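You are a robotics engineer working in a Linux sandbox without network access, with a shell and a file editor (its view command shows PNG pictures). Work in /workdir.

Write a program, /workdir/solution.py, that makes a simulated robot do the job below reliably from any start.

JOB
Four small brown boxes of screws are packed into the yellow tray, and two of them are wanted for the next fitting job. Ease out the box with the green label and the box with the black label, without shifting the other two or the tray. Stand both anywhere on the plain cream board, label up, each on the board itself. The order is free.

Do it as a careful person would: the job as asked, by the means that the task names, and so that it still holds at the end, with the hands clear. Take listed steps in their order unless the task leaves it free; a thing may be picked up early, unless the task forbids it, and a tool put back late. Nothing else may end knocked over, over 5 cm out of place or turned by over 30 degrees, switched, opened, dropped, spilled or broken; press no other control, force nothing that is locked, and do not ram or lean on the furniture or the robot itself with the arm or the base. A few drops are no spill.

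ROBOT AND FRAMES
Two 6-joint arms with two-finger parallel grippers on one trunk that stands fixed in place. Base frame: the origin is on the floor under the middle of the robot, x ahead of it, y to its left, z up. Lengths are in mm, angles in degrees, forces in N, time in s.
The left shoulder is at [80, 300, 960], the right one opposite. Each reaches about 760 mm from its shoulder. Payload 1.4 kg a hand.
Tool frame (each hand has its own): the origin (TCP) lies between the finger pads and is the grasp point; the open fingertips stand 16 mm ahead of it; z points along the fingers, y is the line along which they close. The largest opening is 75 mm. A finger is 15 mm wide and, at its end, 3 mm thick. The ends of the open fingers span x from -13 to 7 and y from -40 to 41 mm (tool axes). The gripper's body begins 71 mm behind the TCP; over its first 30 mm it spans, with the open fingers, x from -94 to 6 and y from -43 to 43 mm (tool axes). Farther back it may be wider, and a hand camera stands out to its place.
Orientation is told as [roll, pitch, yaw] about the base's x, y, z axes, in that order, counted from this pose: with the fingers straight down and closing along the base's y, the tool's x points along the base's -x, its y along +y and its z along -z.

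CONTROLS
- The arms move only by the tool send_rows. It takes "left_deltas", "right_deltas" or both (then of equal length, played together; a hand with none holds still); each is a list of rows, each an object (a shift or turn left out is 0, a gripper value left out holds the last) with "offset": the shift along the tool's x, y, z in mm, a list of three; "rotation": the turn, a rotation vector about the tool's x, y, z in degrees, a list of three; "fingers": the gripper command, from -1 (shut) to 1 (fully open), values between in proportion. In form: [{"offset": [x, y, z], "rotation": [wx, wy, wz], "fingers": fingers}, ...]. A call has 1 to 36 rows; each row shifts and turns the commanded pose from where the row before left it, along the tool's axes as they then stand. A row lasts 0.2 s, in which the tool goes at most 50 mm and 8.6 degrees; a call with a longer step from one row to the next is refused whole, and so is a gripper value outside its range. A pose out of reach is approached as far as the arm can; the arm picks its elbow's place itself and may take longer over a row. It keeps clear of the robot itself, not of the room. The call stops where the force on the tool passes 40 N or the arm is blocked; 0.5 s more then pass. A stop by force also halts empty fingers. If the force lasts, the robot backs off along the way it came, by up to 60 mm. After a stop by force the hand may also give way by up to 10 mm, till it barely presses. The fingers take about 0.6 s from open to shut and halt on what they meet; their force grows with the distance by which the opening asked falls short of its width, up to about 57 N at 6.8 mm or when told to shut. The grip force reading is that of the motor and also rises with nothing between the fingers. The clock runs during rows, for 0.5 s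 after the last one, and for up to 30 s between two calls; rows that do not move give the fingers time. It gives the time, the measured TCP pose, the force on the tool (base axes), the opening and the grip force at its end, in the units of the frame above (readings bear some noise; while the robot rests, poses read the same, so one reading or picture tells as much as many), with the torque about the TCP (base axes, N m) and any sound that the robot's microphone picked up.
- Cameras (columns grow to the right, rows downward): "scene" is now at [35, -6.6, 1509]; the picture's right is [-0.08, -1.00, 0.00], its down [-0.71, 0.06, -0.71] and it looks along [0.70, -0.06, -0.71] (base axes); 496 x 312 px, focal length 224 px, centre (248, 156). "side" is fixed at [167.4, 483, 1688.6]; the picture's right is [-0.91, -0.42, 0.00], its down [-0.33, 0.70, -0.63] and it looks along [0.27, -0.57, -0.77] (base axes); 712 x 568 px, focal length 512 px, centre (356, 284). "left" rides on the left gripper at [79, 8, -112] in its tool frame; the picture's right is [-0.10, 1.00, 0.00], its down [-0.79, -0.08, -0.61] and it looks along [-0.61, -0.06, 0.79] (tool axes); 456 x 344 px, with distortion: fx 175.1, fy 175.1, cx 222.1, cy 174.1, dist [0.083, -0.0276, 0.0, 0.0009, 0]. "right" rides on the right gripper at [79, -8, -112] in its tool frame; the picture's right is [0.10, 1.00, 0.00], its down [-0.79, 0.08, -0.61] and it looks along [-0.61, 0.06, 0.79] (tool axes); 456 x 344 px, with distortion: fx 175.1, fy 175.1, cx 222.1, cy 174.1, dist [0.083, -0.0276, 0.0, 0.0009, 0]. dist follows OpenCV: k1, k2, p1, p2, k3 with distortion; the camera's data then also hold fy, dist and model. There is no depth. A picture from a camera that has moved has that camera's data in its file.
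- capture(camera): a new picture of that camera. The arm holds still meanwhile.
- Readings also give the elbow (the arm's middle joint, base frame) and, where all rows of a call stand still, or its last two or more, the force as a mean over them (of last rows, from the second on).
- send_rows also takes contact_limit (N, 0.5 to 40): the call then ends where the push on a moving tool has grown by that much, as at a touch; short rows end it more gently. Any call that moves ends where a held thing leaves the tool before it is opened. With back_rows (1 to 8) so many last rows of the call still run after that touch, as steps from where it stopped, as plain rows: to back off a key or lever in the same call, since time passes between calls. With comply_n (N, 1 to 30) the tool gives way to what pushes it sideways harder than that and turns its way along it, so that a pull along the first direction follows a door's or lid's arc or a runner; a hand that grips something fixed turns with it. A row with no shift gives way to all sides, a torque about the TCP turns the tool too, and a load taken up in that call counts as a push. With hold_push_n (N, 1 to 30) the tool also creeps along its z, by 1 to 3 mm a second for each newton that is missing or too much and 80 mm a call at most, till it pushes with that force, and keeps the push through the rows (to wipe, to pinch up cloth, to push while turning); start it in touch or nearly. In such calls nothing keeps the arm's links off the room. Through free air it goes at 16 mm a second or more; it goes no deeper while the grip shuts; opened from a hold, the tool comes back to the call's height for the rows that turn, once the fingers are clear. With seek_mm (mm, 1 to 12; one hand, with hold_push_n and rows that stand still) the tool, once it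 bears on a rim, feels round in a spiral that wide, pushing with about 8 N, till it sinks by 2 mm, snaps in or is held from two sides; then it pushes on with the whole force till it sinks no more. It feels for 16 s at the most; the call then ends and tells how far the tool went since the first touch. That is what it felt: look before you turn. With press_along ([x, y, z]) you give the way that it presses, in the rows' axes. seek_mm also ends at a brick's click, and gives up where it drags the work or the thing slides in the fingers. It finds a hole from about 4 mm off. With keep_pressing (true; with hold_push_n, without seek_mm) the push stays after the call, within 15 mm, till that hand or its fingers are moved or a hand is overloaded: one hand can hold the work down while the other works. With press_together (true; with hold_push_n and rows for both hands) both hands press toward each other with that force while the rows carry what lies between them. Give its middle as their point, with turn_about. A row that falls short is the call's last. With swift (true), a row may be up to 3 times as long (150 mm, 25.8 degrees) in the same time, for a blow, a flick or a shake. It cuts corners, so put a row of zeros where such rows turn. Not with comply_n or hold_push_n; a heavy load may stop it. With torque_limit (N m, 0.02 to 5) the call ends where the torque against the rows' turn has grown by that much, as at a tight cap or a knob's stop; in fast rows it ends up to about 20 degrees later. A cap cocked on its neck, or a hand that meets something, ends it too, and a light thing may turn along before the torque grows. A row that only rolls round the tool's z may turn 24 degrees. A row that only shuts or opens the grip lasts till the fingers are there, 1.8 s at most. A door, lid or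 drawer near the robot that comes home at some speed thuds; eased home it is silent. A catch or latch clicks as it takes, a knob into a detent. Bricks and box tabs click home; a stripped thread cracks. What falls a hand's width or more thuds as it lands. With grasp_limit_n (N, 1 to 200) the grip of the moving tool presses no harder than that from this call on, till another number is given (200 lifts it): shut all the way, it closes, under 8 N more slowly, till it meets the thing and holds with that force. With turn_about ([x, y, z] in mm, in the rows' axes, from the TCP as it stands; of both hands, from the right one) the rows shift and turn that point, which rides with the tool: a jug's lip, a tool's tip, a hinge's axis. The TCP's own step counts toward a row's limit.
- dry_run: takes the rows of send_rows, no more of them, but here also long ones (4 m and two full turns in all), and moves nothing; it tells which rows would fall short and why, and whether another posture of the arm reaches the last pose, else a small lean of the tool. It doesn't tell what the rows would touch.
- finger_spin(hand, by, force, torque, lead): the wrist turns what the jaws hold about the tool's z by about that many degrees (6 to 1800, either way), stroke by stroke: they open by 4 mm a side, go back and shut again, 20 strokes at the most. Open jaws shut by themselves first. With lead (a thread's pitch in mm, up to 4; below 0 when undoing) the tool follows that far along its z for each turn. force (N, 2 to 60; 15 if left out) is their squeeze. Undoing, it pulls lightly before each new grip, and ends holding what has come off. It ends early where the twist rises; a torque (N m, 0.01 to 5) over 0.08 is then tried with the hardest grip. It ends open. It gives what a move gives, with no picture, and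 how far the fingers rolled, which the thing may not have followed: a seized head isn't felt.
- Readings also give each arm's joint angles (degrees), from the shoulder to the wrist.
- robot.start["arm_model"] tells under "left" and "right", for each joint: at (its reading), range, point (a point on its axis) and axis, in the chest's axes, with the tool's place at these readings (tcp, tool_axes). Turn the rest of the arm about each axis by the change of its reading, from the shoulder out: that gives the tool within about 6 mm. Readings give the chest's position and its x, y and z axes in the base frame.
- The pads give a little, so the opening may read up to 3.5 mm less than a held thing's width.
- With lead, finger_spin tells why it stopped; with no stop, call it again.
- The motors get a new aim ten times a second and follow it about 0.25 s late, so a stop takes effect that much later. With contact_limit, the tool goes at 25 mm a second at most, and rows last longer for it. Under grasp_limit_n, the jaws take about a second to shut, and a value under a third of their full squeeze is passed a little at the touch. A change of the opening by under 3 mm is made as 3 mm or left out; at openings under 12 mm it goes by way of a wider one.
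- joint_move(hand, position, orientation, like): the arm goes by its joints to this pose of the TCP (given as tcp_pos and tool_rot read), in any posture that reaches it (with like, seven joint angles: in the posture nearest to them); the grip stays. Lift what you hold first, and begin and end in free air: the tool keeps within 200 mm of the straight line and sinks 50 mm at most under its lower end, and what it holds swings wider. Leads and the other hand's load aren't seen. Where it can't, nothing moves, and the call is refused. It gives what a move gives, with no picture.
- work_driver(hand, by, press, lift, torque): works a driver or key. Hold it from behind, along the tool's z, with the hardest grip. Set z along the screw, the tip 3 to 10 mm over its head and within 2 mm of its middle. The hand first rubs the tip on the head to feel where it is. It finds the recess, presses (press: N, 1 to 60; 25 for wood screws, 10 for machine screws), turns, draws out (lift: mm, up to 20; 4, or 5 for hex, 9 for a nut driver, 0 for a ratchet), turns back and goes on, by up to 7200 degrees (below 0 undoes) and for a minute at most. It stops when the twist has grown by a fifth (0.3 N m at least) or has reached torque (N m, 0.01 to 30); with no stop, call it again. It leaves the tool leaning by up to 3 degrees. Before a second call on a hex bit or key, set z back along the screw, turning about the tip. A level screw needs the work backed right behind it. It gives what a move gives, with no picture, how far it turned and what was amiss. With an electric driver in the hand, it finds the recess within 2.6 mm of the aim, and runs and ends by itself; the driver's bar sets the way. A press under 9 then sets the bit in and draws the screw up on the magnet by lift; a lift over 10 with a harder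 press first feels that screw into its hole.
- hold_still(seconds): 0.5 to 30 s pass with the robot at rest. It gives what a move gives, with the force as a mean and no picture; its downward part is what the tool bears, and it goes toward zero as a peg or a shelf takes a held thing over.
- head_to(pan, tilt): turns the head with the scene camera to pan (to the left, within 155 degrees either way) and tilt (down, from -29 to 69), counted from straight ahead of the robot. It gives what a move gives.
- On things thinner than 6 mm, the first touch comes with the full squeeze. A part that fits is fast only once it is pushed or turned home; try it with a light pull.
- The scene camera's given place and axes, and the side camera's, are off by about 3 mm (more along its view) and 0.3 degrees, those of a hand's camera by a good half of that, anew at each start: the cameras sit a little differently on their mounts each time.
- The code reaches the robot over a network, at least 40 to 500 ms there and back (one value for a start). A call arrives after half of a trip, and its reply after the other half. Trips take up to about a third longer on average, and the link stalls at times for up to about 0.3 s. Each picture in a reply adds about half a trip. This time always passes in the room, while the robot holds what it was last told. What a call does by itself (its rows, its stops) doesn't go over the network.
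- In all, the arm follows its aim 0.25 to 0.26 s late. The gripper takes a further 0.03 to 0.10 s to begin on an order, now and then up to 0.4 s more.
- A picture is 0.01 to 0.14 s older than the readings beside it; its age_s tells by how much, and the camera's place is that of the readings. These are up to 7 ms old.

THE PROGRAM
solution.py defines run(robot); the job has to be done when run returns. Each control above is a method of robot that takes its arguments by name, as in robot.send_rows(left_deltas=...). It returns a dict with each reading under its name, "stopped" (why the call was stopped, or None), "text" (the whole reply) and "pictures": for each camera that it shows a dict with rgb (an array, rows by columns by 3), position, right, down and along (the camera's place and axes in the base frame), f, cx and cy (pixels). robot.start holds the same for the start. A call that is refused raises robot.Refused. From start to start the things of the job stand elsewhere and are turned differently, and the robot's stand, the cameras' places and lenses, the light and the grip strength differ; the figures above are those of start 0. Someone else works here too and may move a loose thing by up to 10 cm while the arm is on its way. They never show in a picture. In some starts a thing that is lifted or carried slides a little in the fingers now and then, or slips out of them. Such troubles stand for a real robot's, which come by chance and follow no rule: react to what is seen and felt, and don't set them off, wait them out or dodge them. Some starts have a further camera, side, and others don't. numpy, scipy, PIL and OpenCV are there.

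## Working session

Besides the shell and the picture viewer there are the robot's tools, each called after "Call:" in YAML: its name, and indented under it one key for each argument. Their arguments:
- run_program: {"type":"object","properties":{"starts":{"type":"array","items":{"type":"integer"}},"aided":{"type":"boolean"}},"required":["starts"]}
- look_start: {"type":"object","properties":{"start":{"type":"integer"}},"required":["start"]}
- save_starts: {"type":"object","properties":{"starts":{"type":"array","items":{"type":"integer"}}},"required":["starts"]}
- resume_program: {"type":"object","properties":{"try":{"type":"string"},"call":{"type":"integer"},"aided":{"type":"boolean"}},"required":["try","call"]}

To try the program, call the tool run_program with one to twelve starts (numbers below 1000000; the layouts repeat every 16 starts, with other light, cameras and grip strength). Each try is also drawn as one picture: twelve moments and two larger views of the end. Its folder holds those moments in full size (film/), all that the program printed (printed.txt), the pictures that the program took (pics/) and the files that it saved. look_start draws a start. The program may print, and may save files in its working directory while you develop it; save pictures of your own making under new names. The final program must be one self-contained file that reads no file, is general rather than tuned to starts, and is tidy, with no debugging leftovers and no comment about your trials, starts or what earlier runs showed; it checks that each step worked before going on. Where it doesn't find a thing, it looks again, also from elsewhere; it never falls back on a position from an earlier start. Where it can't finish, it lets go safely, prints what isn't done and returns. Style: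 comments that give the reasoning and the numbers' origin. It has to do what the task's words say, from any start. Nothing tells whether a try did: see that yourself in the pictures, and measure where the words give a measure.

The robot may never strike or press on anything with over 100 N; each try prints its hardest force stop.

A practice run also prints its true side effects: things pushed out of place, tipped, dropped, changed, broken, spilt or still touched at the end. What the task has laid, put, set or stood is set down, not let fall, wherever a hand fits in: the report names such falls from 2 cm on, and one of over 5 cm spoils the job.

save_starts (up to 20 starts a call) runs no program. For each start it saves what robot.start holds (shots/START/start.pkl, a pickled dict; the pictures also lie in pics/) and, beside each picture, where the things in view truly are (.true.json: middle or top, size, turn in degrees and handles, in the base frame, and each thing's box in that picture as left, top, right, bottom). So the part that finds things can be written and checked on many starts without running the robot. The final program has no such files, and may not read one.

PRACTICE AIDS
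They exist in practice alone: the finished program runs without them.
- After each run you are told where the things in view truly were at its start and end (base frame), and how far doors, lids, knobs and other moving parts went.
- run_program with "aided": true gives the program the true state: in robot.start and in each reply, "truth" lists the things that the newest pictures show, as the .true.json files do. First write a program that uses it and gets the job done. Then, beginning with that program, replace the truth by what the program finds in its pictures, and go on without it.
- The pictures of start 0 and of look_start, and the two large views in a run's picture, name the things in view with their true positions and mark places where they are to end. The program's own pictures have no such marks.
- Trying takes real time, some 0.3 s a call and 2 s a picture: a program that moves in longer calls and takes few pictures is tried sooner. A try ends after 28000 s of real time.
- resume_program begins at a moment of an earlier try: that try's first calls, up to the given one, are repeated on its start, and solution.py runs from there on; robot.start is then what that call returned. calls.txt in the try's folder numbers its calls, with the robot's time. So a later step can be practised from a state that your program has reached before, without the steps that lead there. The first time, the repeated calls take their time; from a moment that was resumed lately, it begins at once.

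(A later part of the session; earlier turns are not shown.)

Call:
run_program:
  starts: [10,11,12,13,14,15,16,17,18,19,20,21]
  aided: true

```text
start 10: the program ran to its end; ended at 103 s after 62 calls; force stops 0; side effects: none; picture: runs/010_start10/film.png
truly, at the start (base frame, mm): box of three and a half by sixteen screws middle [530.0, -123.0, 930.0], turned 180.0 degrees; cream panel offcut middle [489.0, 197.0, 909.0], turned 0.0 degrees; box of five by seventy screws middle [530.0, -197.0, 930.0], turned 180.0 degrees; box of four by thirty screws middle [530.0, -271.0, 930.0], turned 180.0 degrees; parts tray middle [530.0, -160.0, 917.0], turned 90.0 degrees; box of four by forty screws middle [530.0, -49.0, 930.0], turned -180.0 degrees; dowelled frame middle [470.0, -621.0, 915.0], turned -90.0 degrees; abrasives drawer middle [589.0, 486.0, 782.0], slid to 0.0 (shut 0.0, open 336.0); edging drawer middle [589.0, -47.0, 782.0], slid to 0.0 (shut 0.0, open 336.0); open-ended spanner middle [585.0, -571.0, 902.0], turned -86.0 degrees; disc sander switch middle [657.0, 70.0, 917.0], turned to -8.0 degrees (shut -8.0, open 8.0)
truly, at the end (base frame, mm): box of three and a half by sixteen screws middle [470.0, 193.0, 945.0], turned -131.0 degrees; cream panel offcut middle [489.0, 197.0, 909.0], turned 0.0 degrees; box of five by seventy screws middle [494.0, 89.0, 945.0], turned -154.0 degrees; dowelled frame middle [470.0, -621.0, 915.0], turned -90.0 degrees; box of four by thirty screws middle [530.0, -271.0, 930.0], turned -180.0 degrees; frame stile middle [470.0, -734.0, 915.0], slid to 0.0 (shut 0.0, open 12.0); open-ended spanner middle [585.0, -571.0, 902.0], turned -86.0 degrees; abrasives drawer middle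 [589.0, 486.0, 782.0], slid to 0.0 (shut 0.0, open 336.0); parts tray middle [530.0, -160.0, 917.0], turned 90.0 degrees
truly, parts that move: abrasives drawer slides from 0 (shut) to 336 (open) mm: 0 at the start, 0 to 0 on the way, 0 at the end; edging drawer slides from 0 (shut) to 336 (open) mm: 0 at the start, 0 to 0 on the way, 0 at the end; disc sander switch turns from -8 (shut) to 8 (open) degrees: -8 at the start, -8 to -8 on the way, -8 at the end; frame stile slides from 0 (shut) to 12 (open) mm: 0 at the start, 0 to 0 on the way, 0 at the end; edging iron dial turns from 0 (shut) to 120 (open) degrees: 0 at the start, 0 to 0 on the way, 0 at the end; disc sander disc turns from 0 (shut) to 360 (open) degrees: -0 at the start, -0 to -0 on the way, -0 at the end; worktop bolt nut turns from 0 (shut) to 1080 (open) degrees: -0 at the start, -0 to -0 on the way, -0 at the end; hinge borer switch turns from -8 (shut) to 8 (open) degrees: -8 at the start, -8 to -8 on the way, -8 at the end
Done: both boxes stand on the board.

start 11: the program ran to its end; ended at 95 s after 61 calls; force stops 0; side effects: none; picture: runs/010_start11/film.png
truly, at the start (base frame, mm): box of three and a half by sixteen screws middle [530.0, -223.0, 930.0], turned 180.0 degrees; cream panel offcut middle [541.0, 100.0, 909.0], turned -179.0 degrees; box of five by seventy screws middle [530.0, -297.0, 930.0], turned 180.0 degrees; parts tray middle [530.0, -260.0, 917.0], turned 90.0 degrees; box of four by thirty screws middle [530.0, -371.0, 930.0], turned 180.0 degrees; box of four by forty screws middle [530.0, -149.0, 930.0], turned -180.0 degrees; abrasives drawer middle [589.0, 386.0, 782.0], slid to 0.0 (shut 0.0, open 336.0); edging drawer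 middle [589.0, -147.0, 782.0], slid to 0.0 (shut 0.0, open 336.0); hinge borer middle [660.0, 500.0, 1089.0], turned -90.0 degrees; disc sander switch middle [657.0, -30.0, 917.0], turned to -8.0 degrees (shut -8.0, open 8.0); dowelled frame middle [470.0, -721.0, 915.0], turned -90.0 degrees
truly, at the end (base frame, mm): box of three and a half by sixteen screws middle [524.0, 78.0, 945.0], turned -157.0 degrees; cream panel offcut middle [541.0, 100.0, 909.0], turned -179.0 degrees; box of five by seventy screws middle [544.0, -12.0, 945.0], turned -164.0 degrees; box of four by thirty screws middle [530.0, -371.0, 930.0], turned -180.0 degrees; dowelled frame middle [470.0, -721.0, 915.0], turned -90.0 degrees; parts tray middle [530.0, -260.0, 917.0], turned 90.0 degrees; open-ended spanner middle [585.0, -671.0, 902.0], turned -86.0 degrees; box of four by forty screws middle [530.0, -149.0, 930.0], turned -180.0 degrees; borer clamp arm middle [630.0, 677.0, 1014.0], turned to 84.4 degrees (shut -2.0, open 87.0); abrasives drawer middle [589.0, 386.0, 782.0], slid to 0.0 (shut 0.0, open 336.0); hinge borer middle [660.0, 500.0, 1089.0], turned -90.0 degrees; frame stile middle [470.0, -834.0, 915.0], slid to 0.0 (shut 0.0, open 12.0); hinge borer bit middle [698.0, 500.0, 1015.0], turned to 0.0 degrees (shut 0.0, open 360.0)
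truly, parts that move: abrasives drawer slides from 0 (shut) to 336 (open) mm: 0 at the start, 0 to 0 on the way, 0 at the end; edging drawer slides from 0 (shut) to 336 (open) mm: 0 at the start, 0 to 0 on the way, 0 at the end; disc sander switch turns from -8 (shut) to 8 (open) degrees: -8 at the start, -8 to -8 on the way, -8 at the end; borer clamp arm turns from -2 (shut) to 87 (open) degrees: 84.4 at the start, 84.4 to 84.4 on the way, 84.4 at the end; frame stile slides from 0 (shut) to 12 (open) mm: 0 at the start, 0 to 0 on the way, 0 at the end; edging iron dial turns from 0 (shut) to 120 (open) degrees: 0 at the start, 0 to 0 on the way, 0 at the end; disc sander disc turns from 0 (shut) to 360 (open) degrees: -0 at the start, -0 to -0 on the way, -0 at the end; worktop bolt nut turns from 0 (shut) to 1080 (open) degrees: -0 at the start, -0 to -0 on the way, -0 at the end
Done: both boxes stand on the board.

start 12: the program ran to its end; ended at 186 s after 111 calls; force stops 0; side effects: none; picture: runs/010_start12/film.png
truly, at the start (base frame, mm): box of three and a half by sixteen screws middle [530.0, -223.0, 930.0], turned 180.0 degrees; cream panel offcut middle [444.0, 107.0, 909.0], turned -4.0 degrees; box of five by seventy screws middle [530.0, -297.0, 930.0], turned 180.0 degrees; parts tray middle [530.0, -260.0, 917.0], turned 90.0 degrees; box of four by thirty screws middle [530.0, -371.0, 930.0], turned 180.0 degrees; box of four by forty screws middle [530.0, -149.0, 930.0], turned -180.0 degrees; abrasives drawer middle [589.0, 386.0, 782.0], slid to 0.0 (shut 0.0, open 336.0); edging drawer middle [589.0, -147.0, 782.0], slid to 0.0 (shut 0.0, open 336.0); hinge borer middle [660.0, 500.0, 1089.0], turned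 -90.0 degrees; dowelled frame middle [470.0, -721.0, 915.0], turned -90.0 degrees; disc sander switch middle [657.0, -30.0, 917.0], turned to -8.0 degrees (shut -8.0, open 8.0)
truly, at the end (base frame, mm): box of three and a half by sixteen screws middle [428.0, 107.0, 945.0], turned -148.0 degrees; cream panel offcut middle [444.0, 107.0, 909.0], turned -4.0 degrees; box of five by seventy screws middle [432.0, 9.0, 945.0], turned -156.0 degrees; box of four by thirty screws middle [530.0, -371.0, 930.0], turned 180.0 degrees; dowelled frame middle [470.0, -721.0, 915.0], turned -90.0 degrees; parts tray middle [530.0, -260.0, 917.0], turned 90.0 degrees; open-ended spanner middle [585.0, -671.0, 902.0], turned -86.0 degrees; abrasives drawer middle [589.0, 386.0, 782.0], slid to 0.0 (shut 0.0, open 336.0); frame stile middle [470.0, -834.0, 915.0], slid to 0.0 (shut 0.0, open 12.0); borer clamp arm middle [630.0, 677.0, 1014.0], turned to 84.4 degrees (shut -2.0, open 87.0); hinge borer middle [660.0, 500.0, 1089.0], turned -90.0 degrees; hinge borer bit middle [698.0, 500.0, 1015.0], turned to 0.0 degrees (shut 0.0, open 360.0)
truly, parts that move: abrasives drawer slides from 0 (shut) to 336 (open) mm: 0 at the start, 0 to 0 on the way, 0 at the end; edging drawer slides from 0 (shut) to 336 (open) mm: 0 at the start, 0 to 0 on the way, 0 at the end; disc sander switch turns from -8 (shut) to 8 (open) degrees: -8 at the start, -8 to -8 on the way, -8 at the end; borer clamp arm turns from -2 (shut) to 87 (open) degrees: 84.4 at the start, 84.4 to 84.4 on the way, 84.4 at the end; hinge borer bit turns from 0 (shut) to 360 (open) degrees: 0 at the start, 0 to 0 on the way, 0 at the end; frame stile slides from 0 (shut) to 12 (open) mm: 0 at the start, 0 to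 0 on the way, 0 at the end; edging iron dial turns from 0 (shut) to 120 (open) degrees: 0 at the start, 0 to 0 on the way, 0 at the end; disc sander disc turns from 0 (shut) to 360 (open) degrees: -0 at the start, -0 to -0 on the way, -0 at the end
Setback: stopped in row 7 (right hand): the held thing left the tool
Setback: stopped in row 5 (right hand): the held thing left the tool
Done: both boxes stand on the board.

start 13: the program ran to its end; ended at 106 s after 62 calls; force stops 0; side effects: none; picture: runs/010_start13/film.png
truly, at the start (base frame, mm): box of three and a half by sixteen screws middle [530.0, -223.0, 930.0], turned 180.0 degrees; cream panel offcut middle [507.0, 117.0, 909.0], turned -1.0 degrees; box of five by seventy screws middle [530.0, -297.0, 930.0], turned 180.0 degrees; parts tray middle [530.0, -260.0, 917.0], turned 90.0 degrees; box of four by thirty screws middle [530.0, -371.0, 930.0], turned 180.0 degrees; box of four by forty screws middle [530.0, -149.0, 930.0], turned -180.0 degrees; abrasives drawer middle [589.0, 386.0, 782.0], slid to 0.0 (shut 0.0, open 336.0); edging drawer middle [589.0, -147.0, 782.0], slid to 0.0 (shut 0.0, open 336.0); hinge borer middle [660.0, 500.0, 1089.0], turned -90.0 degrees; dowelled frame middle [470.0, -721.0, 915.0], turned -90.0 degrees; disc sander switch middle [657.0, -30.0, 917.0], turned to -8.0 degrees (shut -8.0, open 8.0)
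truly, at the end (base frame, mm): box of three and a half by sixteen screws middle [494.0, 112.0, 945.0], turned -136.0 degrees; cream panel offcut middle [507.0, 117.0, 909.0], turned -1.0 degrees; box of five by seventy screws middle [515.0, 11.0, 945.0], turned -145.0 degrees; box of four by thirty screws middle [530.0, -371.0, 930.0], turned 180.0 degrees; dowelled frame middle [470.0, -721.0, 915.0], turned -90.0 degrees; parts tray middle [530.0, -260.0, 917.0], turned 90.0 degrees; open-ended spanner middle [585.0, -671.0, 902.0], turned -86.0 degrees; abrasives drawer middle [589.0, 386.0, 782.0], slid to 0.0 (shut 0.0, open 336.0); box of four by forty screws middle [530.0, -149.0, 930.0], turned 180.0 degrees; borer clamp arm middle [630.0, 677.0, 1014.0], turned to 84.4 degrees (shut -2.0, open 87.0); hinge borer middle [660.0, 500.0, 1089.0], turned -90.0 degrees; frame stile middle [470.0, -834.0, 915.0], slid to 0.0 (shut 0.0, open 12.0); hinge borer bit middle [698.0, 500.0, 1015.0], turned to 0.0 degrees (shut 0.0, open 360.0)
truly, parts that move: abrasives drawer slides from 0 (shut) to 336 (open) mm: 0 at the start, 0 to 0 on the way, 0 at the end; edging drawer slides from 0 (shut) to 336 (open) mm: 0 at the start, 0 to 0 on the way, 0 at the end; disc sander switch turns from -8 (shut) to 8 (open) degrees: -8 at the start, -8 to -8 on the way, -8 at the end; borer clamp arm turns from -2 (shut) to 87 (open) degrees: 84.4 at the start, 84.4 to 84.4 on the way, 84.4 at the end; hinge borer bit turns from 0 (shut) to 360 (open) degrees: 0 at the start, 0 to 0 on the way, 0 at the end; edging iron dial turns from 0 (shut) to 120 (open) degrees: 0 at the start, 0 to 0 on the way, 0 at the end; disc sander disc turns from 0 (shut) to 360 (open) degrees: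 -0 at the start, -0 to -0 on the way, -0 at the end; worktop bolt nut turns from 0 (shut) to 1080 (open) degrees: -0 at the start, -0 to -0 on the way, -0 at the end
Done: both boxes stand on the board.

start 14: the program ran to its end; ended at 118 s after 93 calls; force stops 0; side effects: none; picture: runs/010_start14/film.png
truly, at the start (base frame, mm): box of three and a half by sixteen screws middle [530.0, -123.0, 930.0], turned 180.0 degrees; cream panel offcut middle [487.0, 209.0, 909.0], turned 178.0 degrees; box of five by seventy screws middle [530.0, -197.0, 930.0], turned 180.0 degrees; box of four by thirty screws middle [530.0, -271.0, 930.0], turned 180.0 degrees; parts tray middle [530.0, -160.0, 917.0], turned 90.0 degrees; box of four by forty screws middle [530.0, -49.0, 930.0], turned -180.0 degrees; dowelled frame middle [470.0, -621.0, 915.0], turned -90.0 degrees; abrasives drawer middle [589.0, 486.0, 782.0], slid to 0.0 (shut 0.0, open 336.0); open-ended spanner middle [585.0, -571.0, 902.0], turned -86.0 degrees; edging drawer middle [589.0, -47.0, 782.0], slid to 0.0 (shut 0.0, open 336.0); disc sander switch middle [657.0, 70.0, 917.0], turned to -8.0 degrees (shut -8.0, open 8.0); worktop joint middle [710.0, -527.0, 919.0], turned -90.0 degrees
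truly, at the end (base frame, mm): box of three and a half by sixteen screws middle [470.0, 201.0, 945.0], turned -130.0 degrees; cream panel offcut middle [487.0, 209.0, 909.0], turned 178.0 degrees; box of five by seventy screws middle [503.0, 109.0, 945.0], turned -138.0 degrees; dowelled frame middle [470.0, -621.0, 915.0], turned -90.0 degrees; box of four by thirty screws middle [530.0, -271.0, 930.0], turned -180.0 degrees; frame stile middle [470.0, -734.0, 915.0], slid to 0.0 (shut 0.0, open 12.0); open-ended spanner middle [585.0, -571.0, 902.0], turned -86.0 degrees; parts tray middle [530.0, -160.0, 917.0], turned 90.0 degrees; abrasives drawer middle [589.0, 486.0, 782.0], slid to 0.0 (shut 0.0, open 336.0)
truly, parts that move: abrasives drawer slides from 0 (shut) to 336 (open) mm: 0 at the start, 0 to 0 on the way, 0 at the end; edging drawer slides from 0 (shut) to 336 (open) mm: 0 at the start, 0 to 0 on the way, 0 at the end; disc sander switch turns from -8 (shut) to 8 (open) degrees: -8 at the start, -8 to -8 on the way, -8 at the end; frame stile slides from 0 (shut) to 12 (open) mm: 0 at the start, 0 to 0 on the way, 0 at the end; edging iron dial turns from 0 (shut) to 120 (open) degrees: 0 at the start, 0 to 0 on the way, 0 at the end; disc sander disc turns from 0 (shut) to 360 (open) degrees: -0 at the start, -0 to -0 on the way, -0 at the end; worktop bolt nut turns from 0 (shut) to 1080 (open) degrees: -0 at the start, -0 to -0 on the way, -0 at the end; hinge borer switch turns from -8 (shut) to 8 (open) degrees: -8 at the start, -8 to -8 on the way, -8 at the end
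Done: both boxes stand on the board.

start 15: the program ran to its end; ended at 143 s after 71 calls; force stops 0; side effects: none; picture: runs/010_start15/film.png
truly, at the start (base frame, mm): box of three and a half by sixteen screws middle [530.0, -223.0, 930.0], turned 180.0 degrees; cream panel offcut middle [503.0, 99.0, 909.0], turned 0.0 degrees; box of five by seventy screws middle [530.0, -297.0, 930.0], turned 180.0 degrees; parts tray middle [530.0, -260.0, 917.0], turned 90.0 degrees; box of four by thirty screws middle [530.0, -371.0, 930.0], turned 180.0 degrees; box of four by forty screws middle [530.0, -149.0, 930.0], turned -180.0 degrees; abrasives drawer middle [589.0, 386.0, 782.0], slid to 0.0 (shut 0.0, open 336.0); edging drawer middle [589.0, -147.0, 782.0], slid to 0.0 (shut 0.0, open 336.0); hinge borer middle [660.0, 500.0, 1089.0], turned -90.0 degrees; dowelled frame middle [470.0, -721.0, 915.0], turned -90.0 degrees; disc sander switch middle [657.0, -30.0, 917.0], turned to -8.0 degrees (shut -8.0, open 8.0); hinge borer switch middle [747.0, 355.0, 968.0], turned to -8.0 degrees (shut -8.0, open 8.0)
truly, at the end (base frame, mm): box of three and a half by sixteen screws middle [491.0, 104.0, 945.0], turned -138.0 degrees; cream panel offcut middle [503.0, 99.0, 909.0], turned 0.0 degrees; box of five by seventy screws middle [488.0, -8.0, 945.0], turned -162.0 degrees; box of four by thirty screws middle [530.0, -371.0, 930.0], turned -180.0 degrees; dowelled frame middle [470.0, -721.0, 915.0], turned -90.0 degrees; parts tray middle [530.0, -260.0, 917.0], turned 90.0 degrees; open-ended spanner middle [585.0, -671.0, 902.0], turned -86.0 degrees; box of four by forty screws middle [530.0, -149.0, 930.0], turned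 -180.0 degrees; abrasives drawer middle [589.0, 386.0, 782.0], slid to 0.0 (shut 0.0, open 336.0); borer clamp arm middle [630.0, 677.0, 1014.0], turned to 84.4 degrees (shut -2.0, open 87.0); hinge borer middle [660.0, 500.0, 1089.0], turned -90.0 degrees; hinge borer bit middle [698.0, 500.0, 1015.0], turned to 0.0 degrees (shut 0.0, open 360.0); frame stile middle [470.0, -834.0, 915.0], slid to 0.0 (shut 0.0, open 12.0)
truly, parts that move: abrasives drawer slides from 0 (shut) to 336 (open) mm: 0 at the start, 0 to 0 on the way, 0 at the end; edging drawer slides from 0 (shut) to 336 (open) mm: 0 at the start, 0 to 0 on the way, 0 at the end; disc sander switch turns from -8 (shut) to 8 (open) degrees: -8 at the start, -8 to -8 on the way, -8 at the end; hinge borer switch turns from -8 (shut) to 8 (open) degrees: -8 at the start, -8 to -8 on the way, -8 at the end; borer clamp arm turns from -2 (shut) to 87 (open) degrees: 84.4 at the start, 84.4 to 84.4 on the way, 84.4 at the end; hinge borer bit turns from 0 (shut) to 360 (open) degrees: 0 at the start, 0 to 0 on the way, 0 at the end; frame stile slides from 0 (shut) to 12 (open) mm: 0 at the start, 0 to 0 on the way, 0 at the end; edging iron dial turns from 0 (shut) to 120 (open) degrees: 0 at the start, 0 to 0 on the way, 0 at the end
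Setback: the green box is no longer where it was seen
Done: both boxes stand on the board.

start 16: the program ran to its end; ended at 119 s after 64 calls; force stops 0; side effects: none; picture: runs/010_start16/film.png
truly, at the start (base frame, mm): box of three and a half by sixteen screws middle [530.0, -223.0, 930.0], turned 180.0 degrees; cream panel offcut middle [519.0, 114.0, 909.0], turned -177.0 degrees; box of five by seventy screws middle [530.0, -297.0, 930.0], turned 180.0 degrees; parts tray middle [530.0, -260.0, 917.0], turned 90.0 degrees; box of four by thirty screws middle [530.0, -371.0, 930.0], turned 180.0 degrees; box of four by forty screws middle [530.0, -149.0, 930.0], turned -180.0 degrees; abrasives drawer middle [589.0, 386.0, 782.0], slid to 0.0 (shut 0.0, open 336.0); edging drawer middle [589.0, -147.0, 782.0], slid to 0.0 (shut 0.0, open 336.0); hinge borer middle [660.0, 500.0, 1089.0], turned -90.0 degrees; dowelled frame middle [470.0, -721.0, 915.0], turned -90.0 degrees; disc sander switch middle [657.0, -30.0, 917.0], turned to -8.0 degrees (shut -8.0, open 8.0)
truly, at the end (base frame, mm): box of three and a half by sixteen screws middle [504.0, 105.0, 945.0], turned -137.0 degrees; cream panel offcut middle [519.0, 114.0, 909.0], turned -177.0 degrees; box of five by seventy screws middle [518.0, 0.0, 945.0], turned -162.0 degrees; box of four by thirty screws middle [530.0, -371.0, 930.0], turned -180.0 degrees; dowelled frame middle [470.0, -721.0, 915.0], turned -90.0 degrees; parts tray middle [530.0, -260.0, 917.0], turned 90.0 degrees; open-ended spanner middle [585.0, -671.0, 902.0], turned -86.0 degrees; box of four by forty screws middle [530.0, -149.0, 930.0], turned 180.0 degrees; borer clamp arm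 middle [630.0, 677.0, 1014.0], turned to 84.4 degrees (shut -2.0, open 87.0); abrasives drawer middle [589.0, 386.0, 782.0], slid to 0.0 (shut 0.0, open 336.0); frame stile middle [470.0, -834.0, 915.0], slid to 0.0 (shut 0.0, open 12.0); hinge borer middle [660.0, 500.0, 1089.0], turned -90.0 degrees
truly, parts that move: abrasives drawer slides from 0 (shut) to 336 (open) mm: 0 at the start, 0 to 0 on the way, 0 at the end; edging drawer slides from 0 (shut) to 336 (open) mm: 0 at the start, 0 to 0 on the way, 0 at the end; disc sander switch turns from -8 (shut) to 8 (open) degrees: -8 at the start, -8 to -8 on the way, -8 at the end; borer clamp arm turns from -2 (shut) to 87 (open) degrees: 84.4 at the start, 84.4 to 84.4 on the way, 84.4 at the end; frame stile slides from 0 (shut) to 12 (open) mm: 0 at the start, 0 to 0 on the way, 0 at the end; edging iron dial turns from 0 (shut) to 120 (open) degrees: 0 at the start, 0 to 0 on the way, 0 at the end; disc sander disc turns from 0 (shut) to 360 (open) degrees: -0 at the start, -0 to -0 on the way, -0 at the end; worktop bolt nut turns from 0 (shut) to 1080 (open) degrees: -0 at the start, -0 to -0 on the way, -0 at the end
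Done: both boxes stand on the board.

start 17: the program ran to its end; ended at 229 s after 169 calls; force stops 0; side effects: none; picture: runs/010_start17/film.png
truly, at the start (base frame, mm): box of three and a half by sixteen screws middle [480.0, -223.0, 930.0], turned 180.0 degrees; cream panel offcut middle [425.0, 113.0, 909.0], turned 177.0 degrees; box of five by seventy screws middle [480.0, -297.0, 930.0], turned 180.0 degrees; box of four by thirty screws middle [480.0, -371.0, 930.0], turned 180.0 degrees; dowelled frame middle [420.0, -721.0, 915.0], turned -90.0 degrees; parts tray middle [480.0, -260.0, 917.0], turned 90.0 degrees; abrasives drawer middle [539.0, 386.0, 782.0], slid to 0.0 (shut 0.0, open 336.0); hinge borer middle [610.0, 500.0, 1089.0], turned -90.0 degrees; open-ended spanner middle [535.0, -671.0, 902.0], turned -86.0 degrees; hinge borer bit middle [648.0, 500.0, 1015.0], turned to 0.0 degrees (shut 0.0, open 360.0); hinge borer switch middle [697.0, 355.0, 968.0], turned to -8.0 degrees (shut -8.0, open 8.0); box of four by forty screws middle [480.0, -149.0, 930.0], turned -180.0 degrees; hinge borer head middle [675.0, 500.0, 1117.0], slid to -0.0 (shut 0.0, open 69.0); frame stile middle [420.0, -834.0, 915.0], slid to 0.0 (shut 0.0, open 12.0)
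truly, at the end (base frame, mm): box of three and a half by sixteen screws middle [410.0, 120.0, 945.0], turned -145.0 degrees; cream panel offcut middle [425.0, 113.0, 909.0], turned 177.0 degrees; box of five by seventy screws middle [407.0, 4.0, 945.0], turned -153.0 degrees; box of four by thirty screws middle [480.0, -371.0, 930.0], turned -180.0 degrees; dowelled frame middle [420.0, -721.0, 915.0], turned -90.0 degrees; parts tray middle [480.0, -259.0, 917.0], turned 90.0 degrees; open-ended spanner middle [535.0, -671.0, 902.0], turned -86.0 degrees; borer clamp arm middle [580.0, 677.0, 1014.0], turned to 84.4 degrees (shut -2.0, open 87.0); hinge borer middle [610.0, 500.0, 1089.0], turned -90.0 degrees; abrasives drawer middle [539.0, 386.0, 782.0], slid to 0.0 (shut 0.0, open 336.0); hinge borer bit middle [648.0, 500.0, 1015.0], turned to 0.0 degrees (shut 0.0, open 360.0); box of four by forty screws middle [486.0, -144.0, 930.0], turned -178.0 degrees; borer toggle clamp middle [580.0, 716.0, 1008.0], turned to 85.0 degrees (shut 0.0, open 85.0); frame stile middle [420.0, -834.0, 915.0], slid to 0.0 (shut 0.0, open 12.0); hinge borer head middle [675.0, 500.0, 1117.0], slid to -0.0 (shut 0.0, open 69.0); worktop joint middle [660.0, -627.0, 919.0], turned -90.0 degrees
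truly, parts that move: abrasives drawer slides from 0 (shut) to 336 (open) mm: 0 at the start, 0 to 0 on the way, 0 at the end; hinge borer bit turns from 0 (shut) to 360 (open) degrees: 0 at the start, 0 to 0 on the way, 0 at the end; hinge borer switch turns from -8 (shut) to 8 (open) degrees: -8 at the start, -8 to -8 on the way, -8 at the end; hinge borer head slides from 0 (shut) to 69 (open) mm: -0 at the start, -0 to -0 on the way, -0 at the end; frame stile slides from 0 (shut) to 12 (open) mm: 0 at the start, 0 to 0 on the way, 0 at the end; borer clamp arm turns from -2 (shut) to 87 (open) degrees: 84.4 at the start, 84.4 to 84.4 on the way, 84.4 at the end; borer toggle clamp turns from 0 (shut) to 85 (open) degrees: 85 at the start, 85 to 85 on the way, 85 at the end; edging drawer slides from 0 (shut) to 336 (open) mm: 0 at the start, 0 to 0 on the way, 0 at the end
Setback: stopped in row 7 (right hand): the held thing left the tool
Setback: stopped in row 8 (right hand): the held thing left the tool
Setback: the fingers do not get round the black box
Setback: stopped in row 9 (right hand): the held thing left the tool
Done: both boxes stand on the board.

start 18: the program ran to its end; ended at 330 s after 175 calls; force stops 0; side effects: none; picture: runs/010_start18/film.png
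truly, at the start (base frame, mm): box of three and a half by sixteen screws middle [480.0, -173.0, 930.0], turned 180.0 degrees; cream panel offcut middle [419.0, 167.0, 909.0], turned 0.0 degrees; box of five by seventy screws middle [480.0, -247.0, 930.0], turned 180.0 degrees; box of four by thirty screws middle [480.0, -321.0, 930.0], turned 180.0 degrees; dowelled frame middle [420.0, -671.0, 915.0], turned -90.0 degrees; parts tray middle [480.0, -210.0, 917.0], turned 90.0 degrees; open-ended spanner middle [535.0, -621.0, 902.0], turned -86.0 degrees; abrasives drawer middle [539.0, 436.0, 782.0], slid to 0.0 (shut 0.0, open 336.0); frame stile middle [420.0, -784.0, 915.0], slid to 0.0 (shut 0.0, open 12.0); hinge borer switch middle [697.0, 405.0, 968.0], turned to -8.0 degrees (shut -8.0, open 8.0); hinge borer middle [610.0, 550.0, 1089.0], turned -90.0 degrees; hinge borer bit middle [648.0, 550.0, 1015.0], turned to 0.0 degrees (shut 0.0, open 360.0); disc sander switch middle [607.0, 20.0, 917.0], turned to -8.0 degrees (shut -8.0, open 8.0); box of four by forty screws middle [480.0, -99.0, 930.0], turned -180.0 degrees; worktop joint middle [660.0, -577.0, 919.0], turned -90.0 degrees
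truly, at the end (base frame, mm): box of three and a half by sixteen screws middle [400.0, 165.0, 945.0], turned -128.0 degrees; cream panel offcut middle [419.0, 167.0, 909.0], turned 0.0 degrees; box of five by seventy screws middle [511.0, -253.0, 930.0], turned -166.0 degrees; box of four by thirty screws middle [482.0, -322.0, 930.0], turned 180.0 degrees; dowelled frame middle [420.0, -671.0, 915.0], turned -90.0 degrees; open-ended spanner middle [535.0, -621.0, 902.0], turned -86.0 degrees; parts tray middle [481.0, -210.0, 917.0], turned 90.0 degrees; frame stile middle [420.0, -784.0, 915.0], slid to 0.0 (shut 0.0, open 12.0); abrasives drawer middle [539.0, 436.0, 782.0], slid to 0.0 (shut 0.0, open 336.0); hinge borer middle [610.0, 550.0, 1089.0], turned -90.0 degrees; hinge borer bit middle [648.0, 550.0, 1015.0], turned to 0.0 degrees (shut 0.0, open 360.0); borer clamp arm middle [580.0, 727.0, 1014.0], turned to 84.4 degrees (shut -2.0, open 87.0); worktop joint middle [660.0, -577.0, 919.0], turned -90.0 degrees; box of four by forty screws middle [481.0, -99.0, 930.0], turned -180.0 degrees; hinge borer head middle [675.0, 550.0, 1117.0], slid to -0.0 (shut 0.0, open 69.0); borer toggle clamp middle [580.0, 766.0, 1008.0], turned to 85.0 degrees (shut 0.0, open 85.0)
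truly, parts that move: abrasives drawer slides from 0 (shut) to 336 (open) mm: 0 at the start, 0 to 0 on the way, 0 at the end; frame stile slides from 0 (shut) to 12 (open) mm: 0 at the start, 0 to 0 on the way, 0 at the end; hinge borer switch turns from -8 (shut) to 8 (open) degrees: -8 at the start, -8 to -8 on the way, -8 at the end; hinge borer bit turns from 0 (shut) to 360 (open) degrees: 0 at the start, 0 to 0 on the way, 0 at the end; disc sander switch turns from -8 (shut) to 8 (open) degrees: -8 at the start, -8 to -8 on the way, -8 at the end; borer clamp arm turns from -2 (shut) to 87 (open) degrees: 84.4 at the start, 84.4 to 84.4 on the way, 84.4 at the end; hinge borer head slides from 0 (shut) to 69 (open) mm: -0 at the start, -0 to -0 on the way, -0 at the end; borer toggle clamp turns from 0 (shut) to 85 (open) degrees: 85 at the start, 85 to 85 on the way, 85 at the end
Setback: stopped in row 7 (right hand): the held thing left the tool
Setback: the green box is no longer where it was seen
Setback: the green box is no longer where it was seen
Setback: the green box is no longer where it was seen
Setback: the fingers do not get round the black box
Setback: the fingers do not get round the black box
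Setback: the black box is no longer where it was seen
Setback: the black box is no longer where it was seen
Not done: the box with the black label was not seen standing on the board.

start 19: the program ran to its end; ended at 178 s after 93 calls; force stops 0; side effects: none; picture: runs/010_start19/film.png
truly, at the start (base frame, mm): box of three and a half by sixteen screws middle [580.0, -223.0, 930.0], turned 180.0 degrees; cream panel offcut middle [593.0, 110.0, 909.0], turned -180.0 degrees; box of five by seventy screws middle [580.0, -297.0, 930.0], turned 180.0 degrees; parts tray middle [580.0, -260.0, 917.0], turned 90.0 degrees; box of four by thirty screws middle [580.0, -371.0, 930.0], turned 180.0 degrees; box of four by forty screws middle [580.0, -149.0, 930.0], turned -180.0 degrees; abrasives drawer middle [639.0, 386.0, 782.0], slid to 0.0 (shut 0.0, open 336.0); edging drawer middle [639.0, -147.0, 782.0], slid to 0.0 (shut 0.0, open 336.0)
truly, at the end (base frame, mm): box of three and a half by sixteen screws middle [575.0, 89.0, 945.0], turned -145.0 degrees; cream panel offcut middle [593.0, 110.0, 909.0], turned -180.0 degrees; box of five by seventy screws middle [600.0, -1.0, 945.0], turned -153.0 degrees; box of four by thirty screws middle [580.0, -371.0, 930.0], turned 180.0 degrees; dowelled frame middle [520.0, -721.0, 915.0], turned -90.0 degrees; parts tray middle [580.0, -260.0, 917.0], turned 90.0 degrees
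truly, parts that move: abrasives drawer slides from 0 (shut) to 336 (open) mm: 0 at the start, 0 to 0 on the way, 0 at the end; edging drawer slides from 0 (shut) to 336 (open) mm: 0 at the start, 0 to 0 on the way, 0 at the end; disc sander switch turns from -8 (shut) to 8 (open) degrees: -8 at the start, -8 to -8 on the way, -8 at the end; edging iron dial turns from 0 (shut) to 120 (open) degrees: 0 at the start, 0 to 0 on the way, 0 at the end; disc sander disc turns from 0 (shut) to 360 (open) degrees: -0 at the start, -0 to -0 on the way, -0 at the end; worktop bolt nut turns from 0 (shut) to 1080 (open) degrees: -0 at the start, -0 to -0 on the way, -0 at the end; hinge borer switch turns from -8 (shut) to 8 (open) degrees: -8 at the start, -8 to -8 on the way, -8 at the end
Setback: the black box is no longer where it was seen
Setback: the black box is no longer where it was seen
Setback: the black box is no longer where it was seen
Done: both boxes stand on the board.

start 20: the program ran to its end; ended at 122 s after 73 calls; force stops 0; side effects: none; picture: runs/010_start20/film.png
truly, at the start (base frame, mm): box of three and a half by sixteen screws middle [530.0, -223.0, 930.0], turned 180.0 degrees; cream panel offcut middle [531.0, 99.0, 909.0], turned -179.0 degrees; box of five by seventy screws middle [530.0, -297.0, 930.0], turned 180.0 degrees; parts tray middle [530.0, -260.0, 917.0], turned 90.0 degrees; box of four by thirty screws middle [530.0, -371.0, 930.0], turned 180.0 degrees; box of four by forty screws middle [530.0, -149.0, 930.0], turned -180.0 degrees; abrasives drawer middle [589.0, 386.0, 782.0], slid to 0.0 (shut 0.0, open 336.0); edging drawer middle [589.0, -147.0, 782.0], slid to 0.0 (shut 0.0, open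 336.0); hinge borer middle [660.0, 500.0, 1089.0], turned -90.0 degrees; dowelled frame middle [470.0, -721.0, 915.0], turned -90.0 degrees; disc sander switch middle [657.0, -30.0, 917.0], turned to -8.0 degrees (shut -8.0, open 8.0)
truly, at the end (base frame, mm): box of three and a half by sixteen screws middle [523.0, 103.0, 945.0], turned -139.0 degrees; cream panel offcut middle [531.0, 99.0, 909.0], turned -179.0 degrees; box of five by seventy screws middle [523.0, -11.0, 945.0], turned -162.0 degrees; box of four by thirty screws middle [530.0, -371.0, 930.0], turned -180.0 degrees; dowelled frame middle [470.0, -721.0, 915.0], turned -90.0 degrees; parts tray middle [530.0, -260.0, 917.0], turned 90.0 degrees; borer clamp arm middle [630.0, 677.0, 1014.0], turned to 84.4 degrees (shut -2.0, open 87.0); abrasives drawer middle [589.0, 386.0, 782.0], slid to 0.0 (shut 0.0, open 336.0); frame stile middle [470.0, -834.0, 915.0], slid to 0.0 (shut 0.0, open 12.0); hinge borer middle [660.0, 500.0, 1089.0], turned -90.0 degrees; box of four by forty screws middle [530.0, -149.0, 930.0], turned -180.0 degrees; hinge borer bit middle [698.0, 500.0, 1015.0], turned to 0.0 degrees (shut 0.0, open 360.0); borer toggle clamp middle [630.0, 716.0, 1008.0], turned to 85.0 degrees (shut 0.0, open 85.0)
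truly, parts that move: abrasives drawer slides from 0 (shut) to 336 (open) mm: 0 at the start, 0 to 0 on the way, 0 at the end; edging drawer slides from 0 (shut) to 336 (open) mm: 0 at the start, 0 to 0 on the way, 0 at the end; disc sander switch turns from -8 (shut) to 8 (open) degrees: -8 at the start, -8 to -8 on the way, -8 at the end; borer clamp arm turns from -2 (shut) to 87 (open) degrees: 84.4 at the start, 84.4 to 84.4 on the way, 84.4 at the end; hinge borer bit turns from 0 (shut) to 360 (open) degrees: 0 at the start, 0 to 0 on the way, 0 at the end; frame stile slides from 0 (shut) to 12 (open) mm: 0 at the start, 0 to 0 on the way, 0 at the end; edging iron dial turns from 0 (shut) to 120 (open) degrees: 0 at the start, 0 to 0 on the way, 0 at the end; disc sander disc turns from 0 (shut) to 360 (open) degrees: -0 at the start, -0 to -0 on the way, -0 at the end
Done: both boxes stand on the board.

start 21: the program ran to its end; ended at 135 s after 74 calls; force stops 0; side effects: none; picture: runs/010_start21/film.png
truly, at the start (base frame, mm): box of three and a half by sixteen screws middle [530.0, -123.0, 930.0], turned 180.0 degrees; cream panel offcut middle [488.0, 210.0, 909.0], turned -3.0 degrees; box of five by seventy screws middle [530.0, -197.0, 930.0], turned 180.0 degrees; box of four by thirty screws middle [530.0, -271.0, 930.0], turned 180.0 degrees; parts tray middle [530.0, -160.0, 917.0], turned 90.0 degrees; box of four by forty screws middle [530.0, -49.0, 930.0], turned -180.0 degrees; dowelled frame middle [470.0, -621.0, 915.0], turned -90.0 degrees; abrasives drawer middle [589.0, 486.0, 782.0], slid to 0.0 (shut 0.0, open 336.0); open-ended spanner middle [585.0, -571.0, 902.0], turned -86.0 degrees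; edging drawer middle [589.0, -47.0, 782.0], slid to 0.0 (shut 0.0, open 336.0); disc sander switch middle [657.0, 70.0, 917.0], turned to -8.0 degrees (shut -8.0, open 8.0)
truly, at the end (base frame, mm): box of three and a half by sixteen screws middle [468.0, 206.0, 945.0], turned -130.0 degrees; cream panel offcut middle [488.0, 210.0, 909.0], turned -3.0 degrees; box of five by seventy screws middle [492.0, 100.0, 945.0], turned -137.0 degrees; dowelled frame middle [470.0, -621.0, 915.0], turned -90.0 degrees; box of four by thirty screws middle [530.0, -271.0, 930.0], turned 180.0 degrees; frame stile middle [470.0, -734.0, 915.0], slid to 0.0 (shut 0.0, open 12.0); open-ended spanner middle [585.0, -571.0, 902.0], turned -86.0 degrees; abrasives drawer middle [589.0, 486.0, 782.0], slid to 0.0 (shut 0.0, open 336.0); parts tray middle [530.0, -160.0, 917.0], turned 90.0 degrees
truly, parts that move: abrasives drawer slides from 0 (shut) to 336 (open) mm: 0 at the start, 0 to 0 on the way, 0 at the end; edging drawer slides from 0 (shut) to 336 (open) mm: 0 at the start, 0 to 0 on the way, 0 at the end; disc sander switch turns from -8 (shut) to 8 (open) degrees: -8 at the start, -8 to -8 on the way, -8 at the end; frame stile slides from 0 (shut) to 12 (open) mm: 0 at the start, 0 to 0 on the way, 0 at the end; edging iron dial turns from 0 (shut) to 120 (open) degrees: 0 at the start, 0 to 0 on the way, 0 at the end; disc sander disc turns from 0 (shut) to 360 (open) degrees: -0 at the start, -0 to -0 on the way, -0 at the end; worktop bolt nut turns from 0 (shut) to 1080 (open) degrees: -0 at the start, -0 to -0 on the way, -0 at the end; hinge borer switch turns from -8 (shut) to 8 (open) degrees: -8 at the start, -8 to -8 on the way, -8 at the end
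Done: both boxes stand on the board.
```

```bash
cd /workdir/dev; python3 summ.py 010
```

```text
010_start10 
   green54.... s1 res36 s2 far:1.00/25(8.3,z22) s2(2.7,z2) b-1.6
   black46.... s0 res51 s1 far:0.80/33(5.2,z27) s2(1.5,z2) b-1.6 <Done: both boxes stand on the board.>
010_start11 
   green46.... s1 res37 s1 far:1.00/40(4.8,z16) s1(1.7,z2) b-1.4
   black42.... s1 res57 s1 far:1.00/23(9.1,z20) s1(1.3,z1) b-2.3 <Done: both boxes stand on the board.>
010_start12 
   green42.... STOP[ the held thing left t]
   green42..... s0 res50 s6 far:1.00/31(3.7,z14) s11(6.8,z1) b-2.2
   black38..... STOP[ the held thing left t]
   black38..... s1 res106 s13 far:1.00/44(11.7,z10) s14(5.0,z-0) b-1.9 <Done: both boxes stand on the board.>
010_start13 
   green46.... s1 res48 s2 far:1.00/26(10.0,z20) s1(3.6,z2) b-2.0
   black42.... s1 res68 s2 far:0.98/33(3.5,z20) s2(2.1,z1) b-1.4 <Done: both boxes stand on the board.>
010_start14 
   green54........... s1 res29 s2 far:0.97/25(12.7,z19) s2(4.2,z2) b-1.5
   black46............. s6 res39 s6 far:0.89/29(15.5,z22) s7(4.2,z4) b-1.2 <Done: both boxes stand on the board.>
010_start15 
   green46 <Setback: the green box is no longer where it was s>
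   green46.... s3 res50 s3 far:1.00/29(15.8,z18) s2(6.7,z1) b-1.7
   black38.... s2 res79 s3 far:1.00/35(7.5,z20) s2(4.3,z0) b-1.1 <Done: both boxes stand on the board.>
010_start16 
   green46..... s1 res40 s2 far:1.00/30(11.3,z24) s1(4.1,z2) b-2.0
   black42.... s1 res68 s1 far:1.00/22(5.8,z22) s1(2.9,z1) b-1.3 <Done: both boxes stand on the board.>
010_start17 
   green42.... s2 res68 s13 far:1.00/32(15.7,z9) s13(4.1,z2) b-1.9
   black38.... STOP[ the held thing left t]
   black38.... s2 res119 STOP[ the held thing left t]
   black38.............. <Setback: the fingers do not get round the black bo>
   black38..... STOP[ the held thing left t]
   black38...... s4 res103 s7 far:0.94/42(6.3,z14) s9(2.0,z-5) b-1.0 <Done: both boxes stand on the board.>
010_start18 
   green46.... STOP[ the held thing left t]
   green46 <Setback: the green box is no longer where it was s>
   green46 <Setback: the green box is no longer where it was s>
   green46 <Setback: the green box is no longer where it was s>
   green46..... s4 res50 s10 far:1.00/26(18.8,z19) s10(8.3,z14) s9(6.4,z1) b-1.0
   black42.............. <Setback: the fingers do not get round the black bo>
   black42.............. <Setback: the fingers do not get round the black bo>
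   black42 <Setback: the black box is no longer where it was s>
   black42... <Setback: the black box is no longer where it was s> <Not done: the box with the black label was not see>
010_start19 
   green54..... s1 res31 s1 far:1.00/31(14.0,z20) s1(6.7,z20) s1(6.2,z0) b-2.1
   black50 <Setback: the black box is no longer where it was s>
   black50 <Setback: the black box is no longer where it was s>
   black50 <Setback: the black box is no longer where it was s>
   black50.... s1 res37 s2 far:0.89/31(9.0,z18) s1(2.9,z0) b-2.1 <Done: both boxes stand on the board.>
010_start20 
   green50...... s0 res48 s2 far:1.00/28(10.8,z19) s2(2.7,z2) b-1.8
   black42.... s1 res69 s1 far:1.00/31(4.5,z21) s1(1.8,z1) b-1.6 <Done: both boxes stand on the board.>
010_start21 
   green57.... s1 res32 s1 far:1.00/28(11.7,z19) s3(1.2,z1) b-2.3
   black46..... s1 res40 s5 far:0.70/31(2.4,z19) s3(4.5,z8) s3(4.9,z11) s2(5.0,z10) s3(3.1,z9) s3(2.5,z9) s5(2.9,z5) b-1.7 <Done: both boxes stand on the board.>
```

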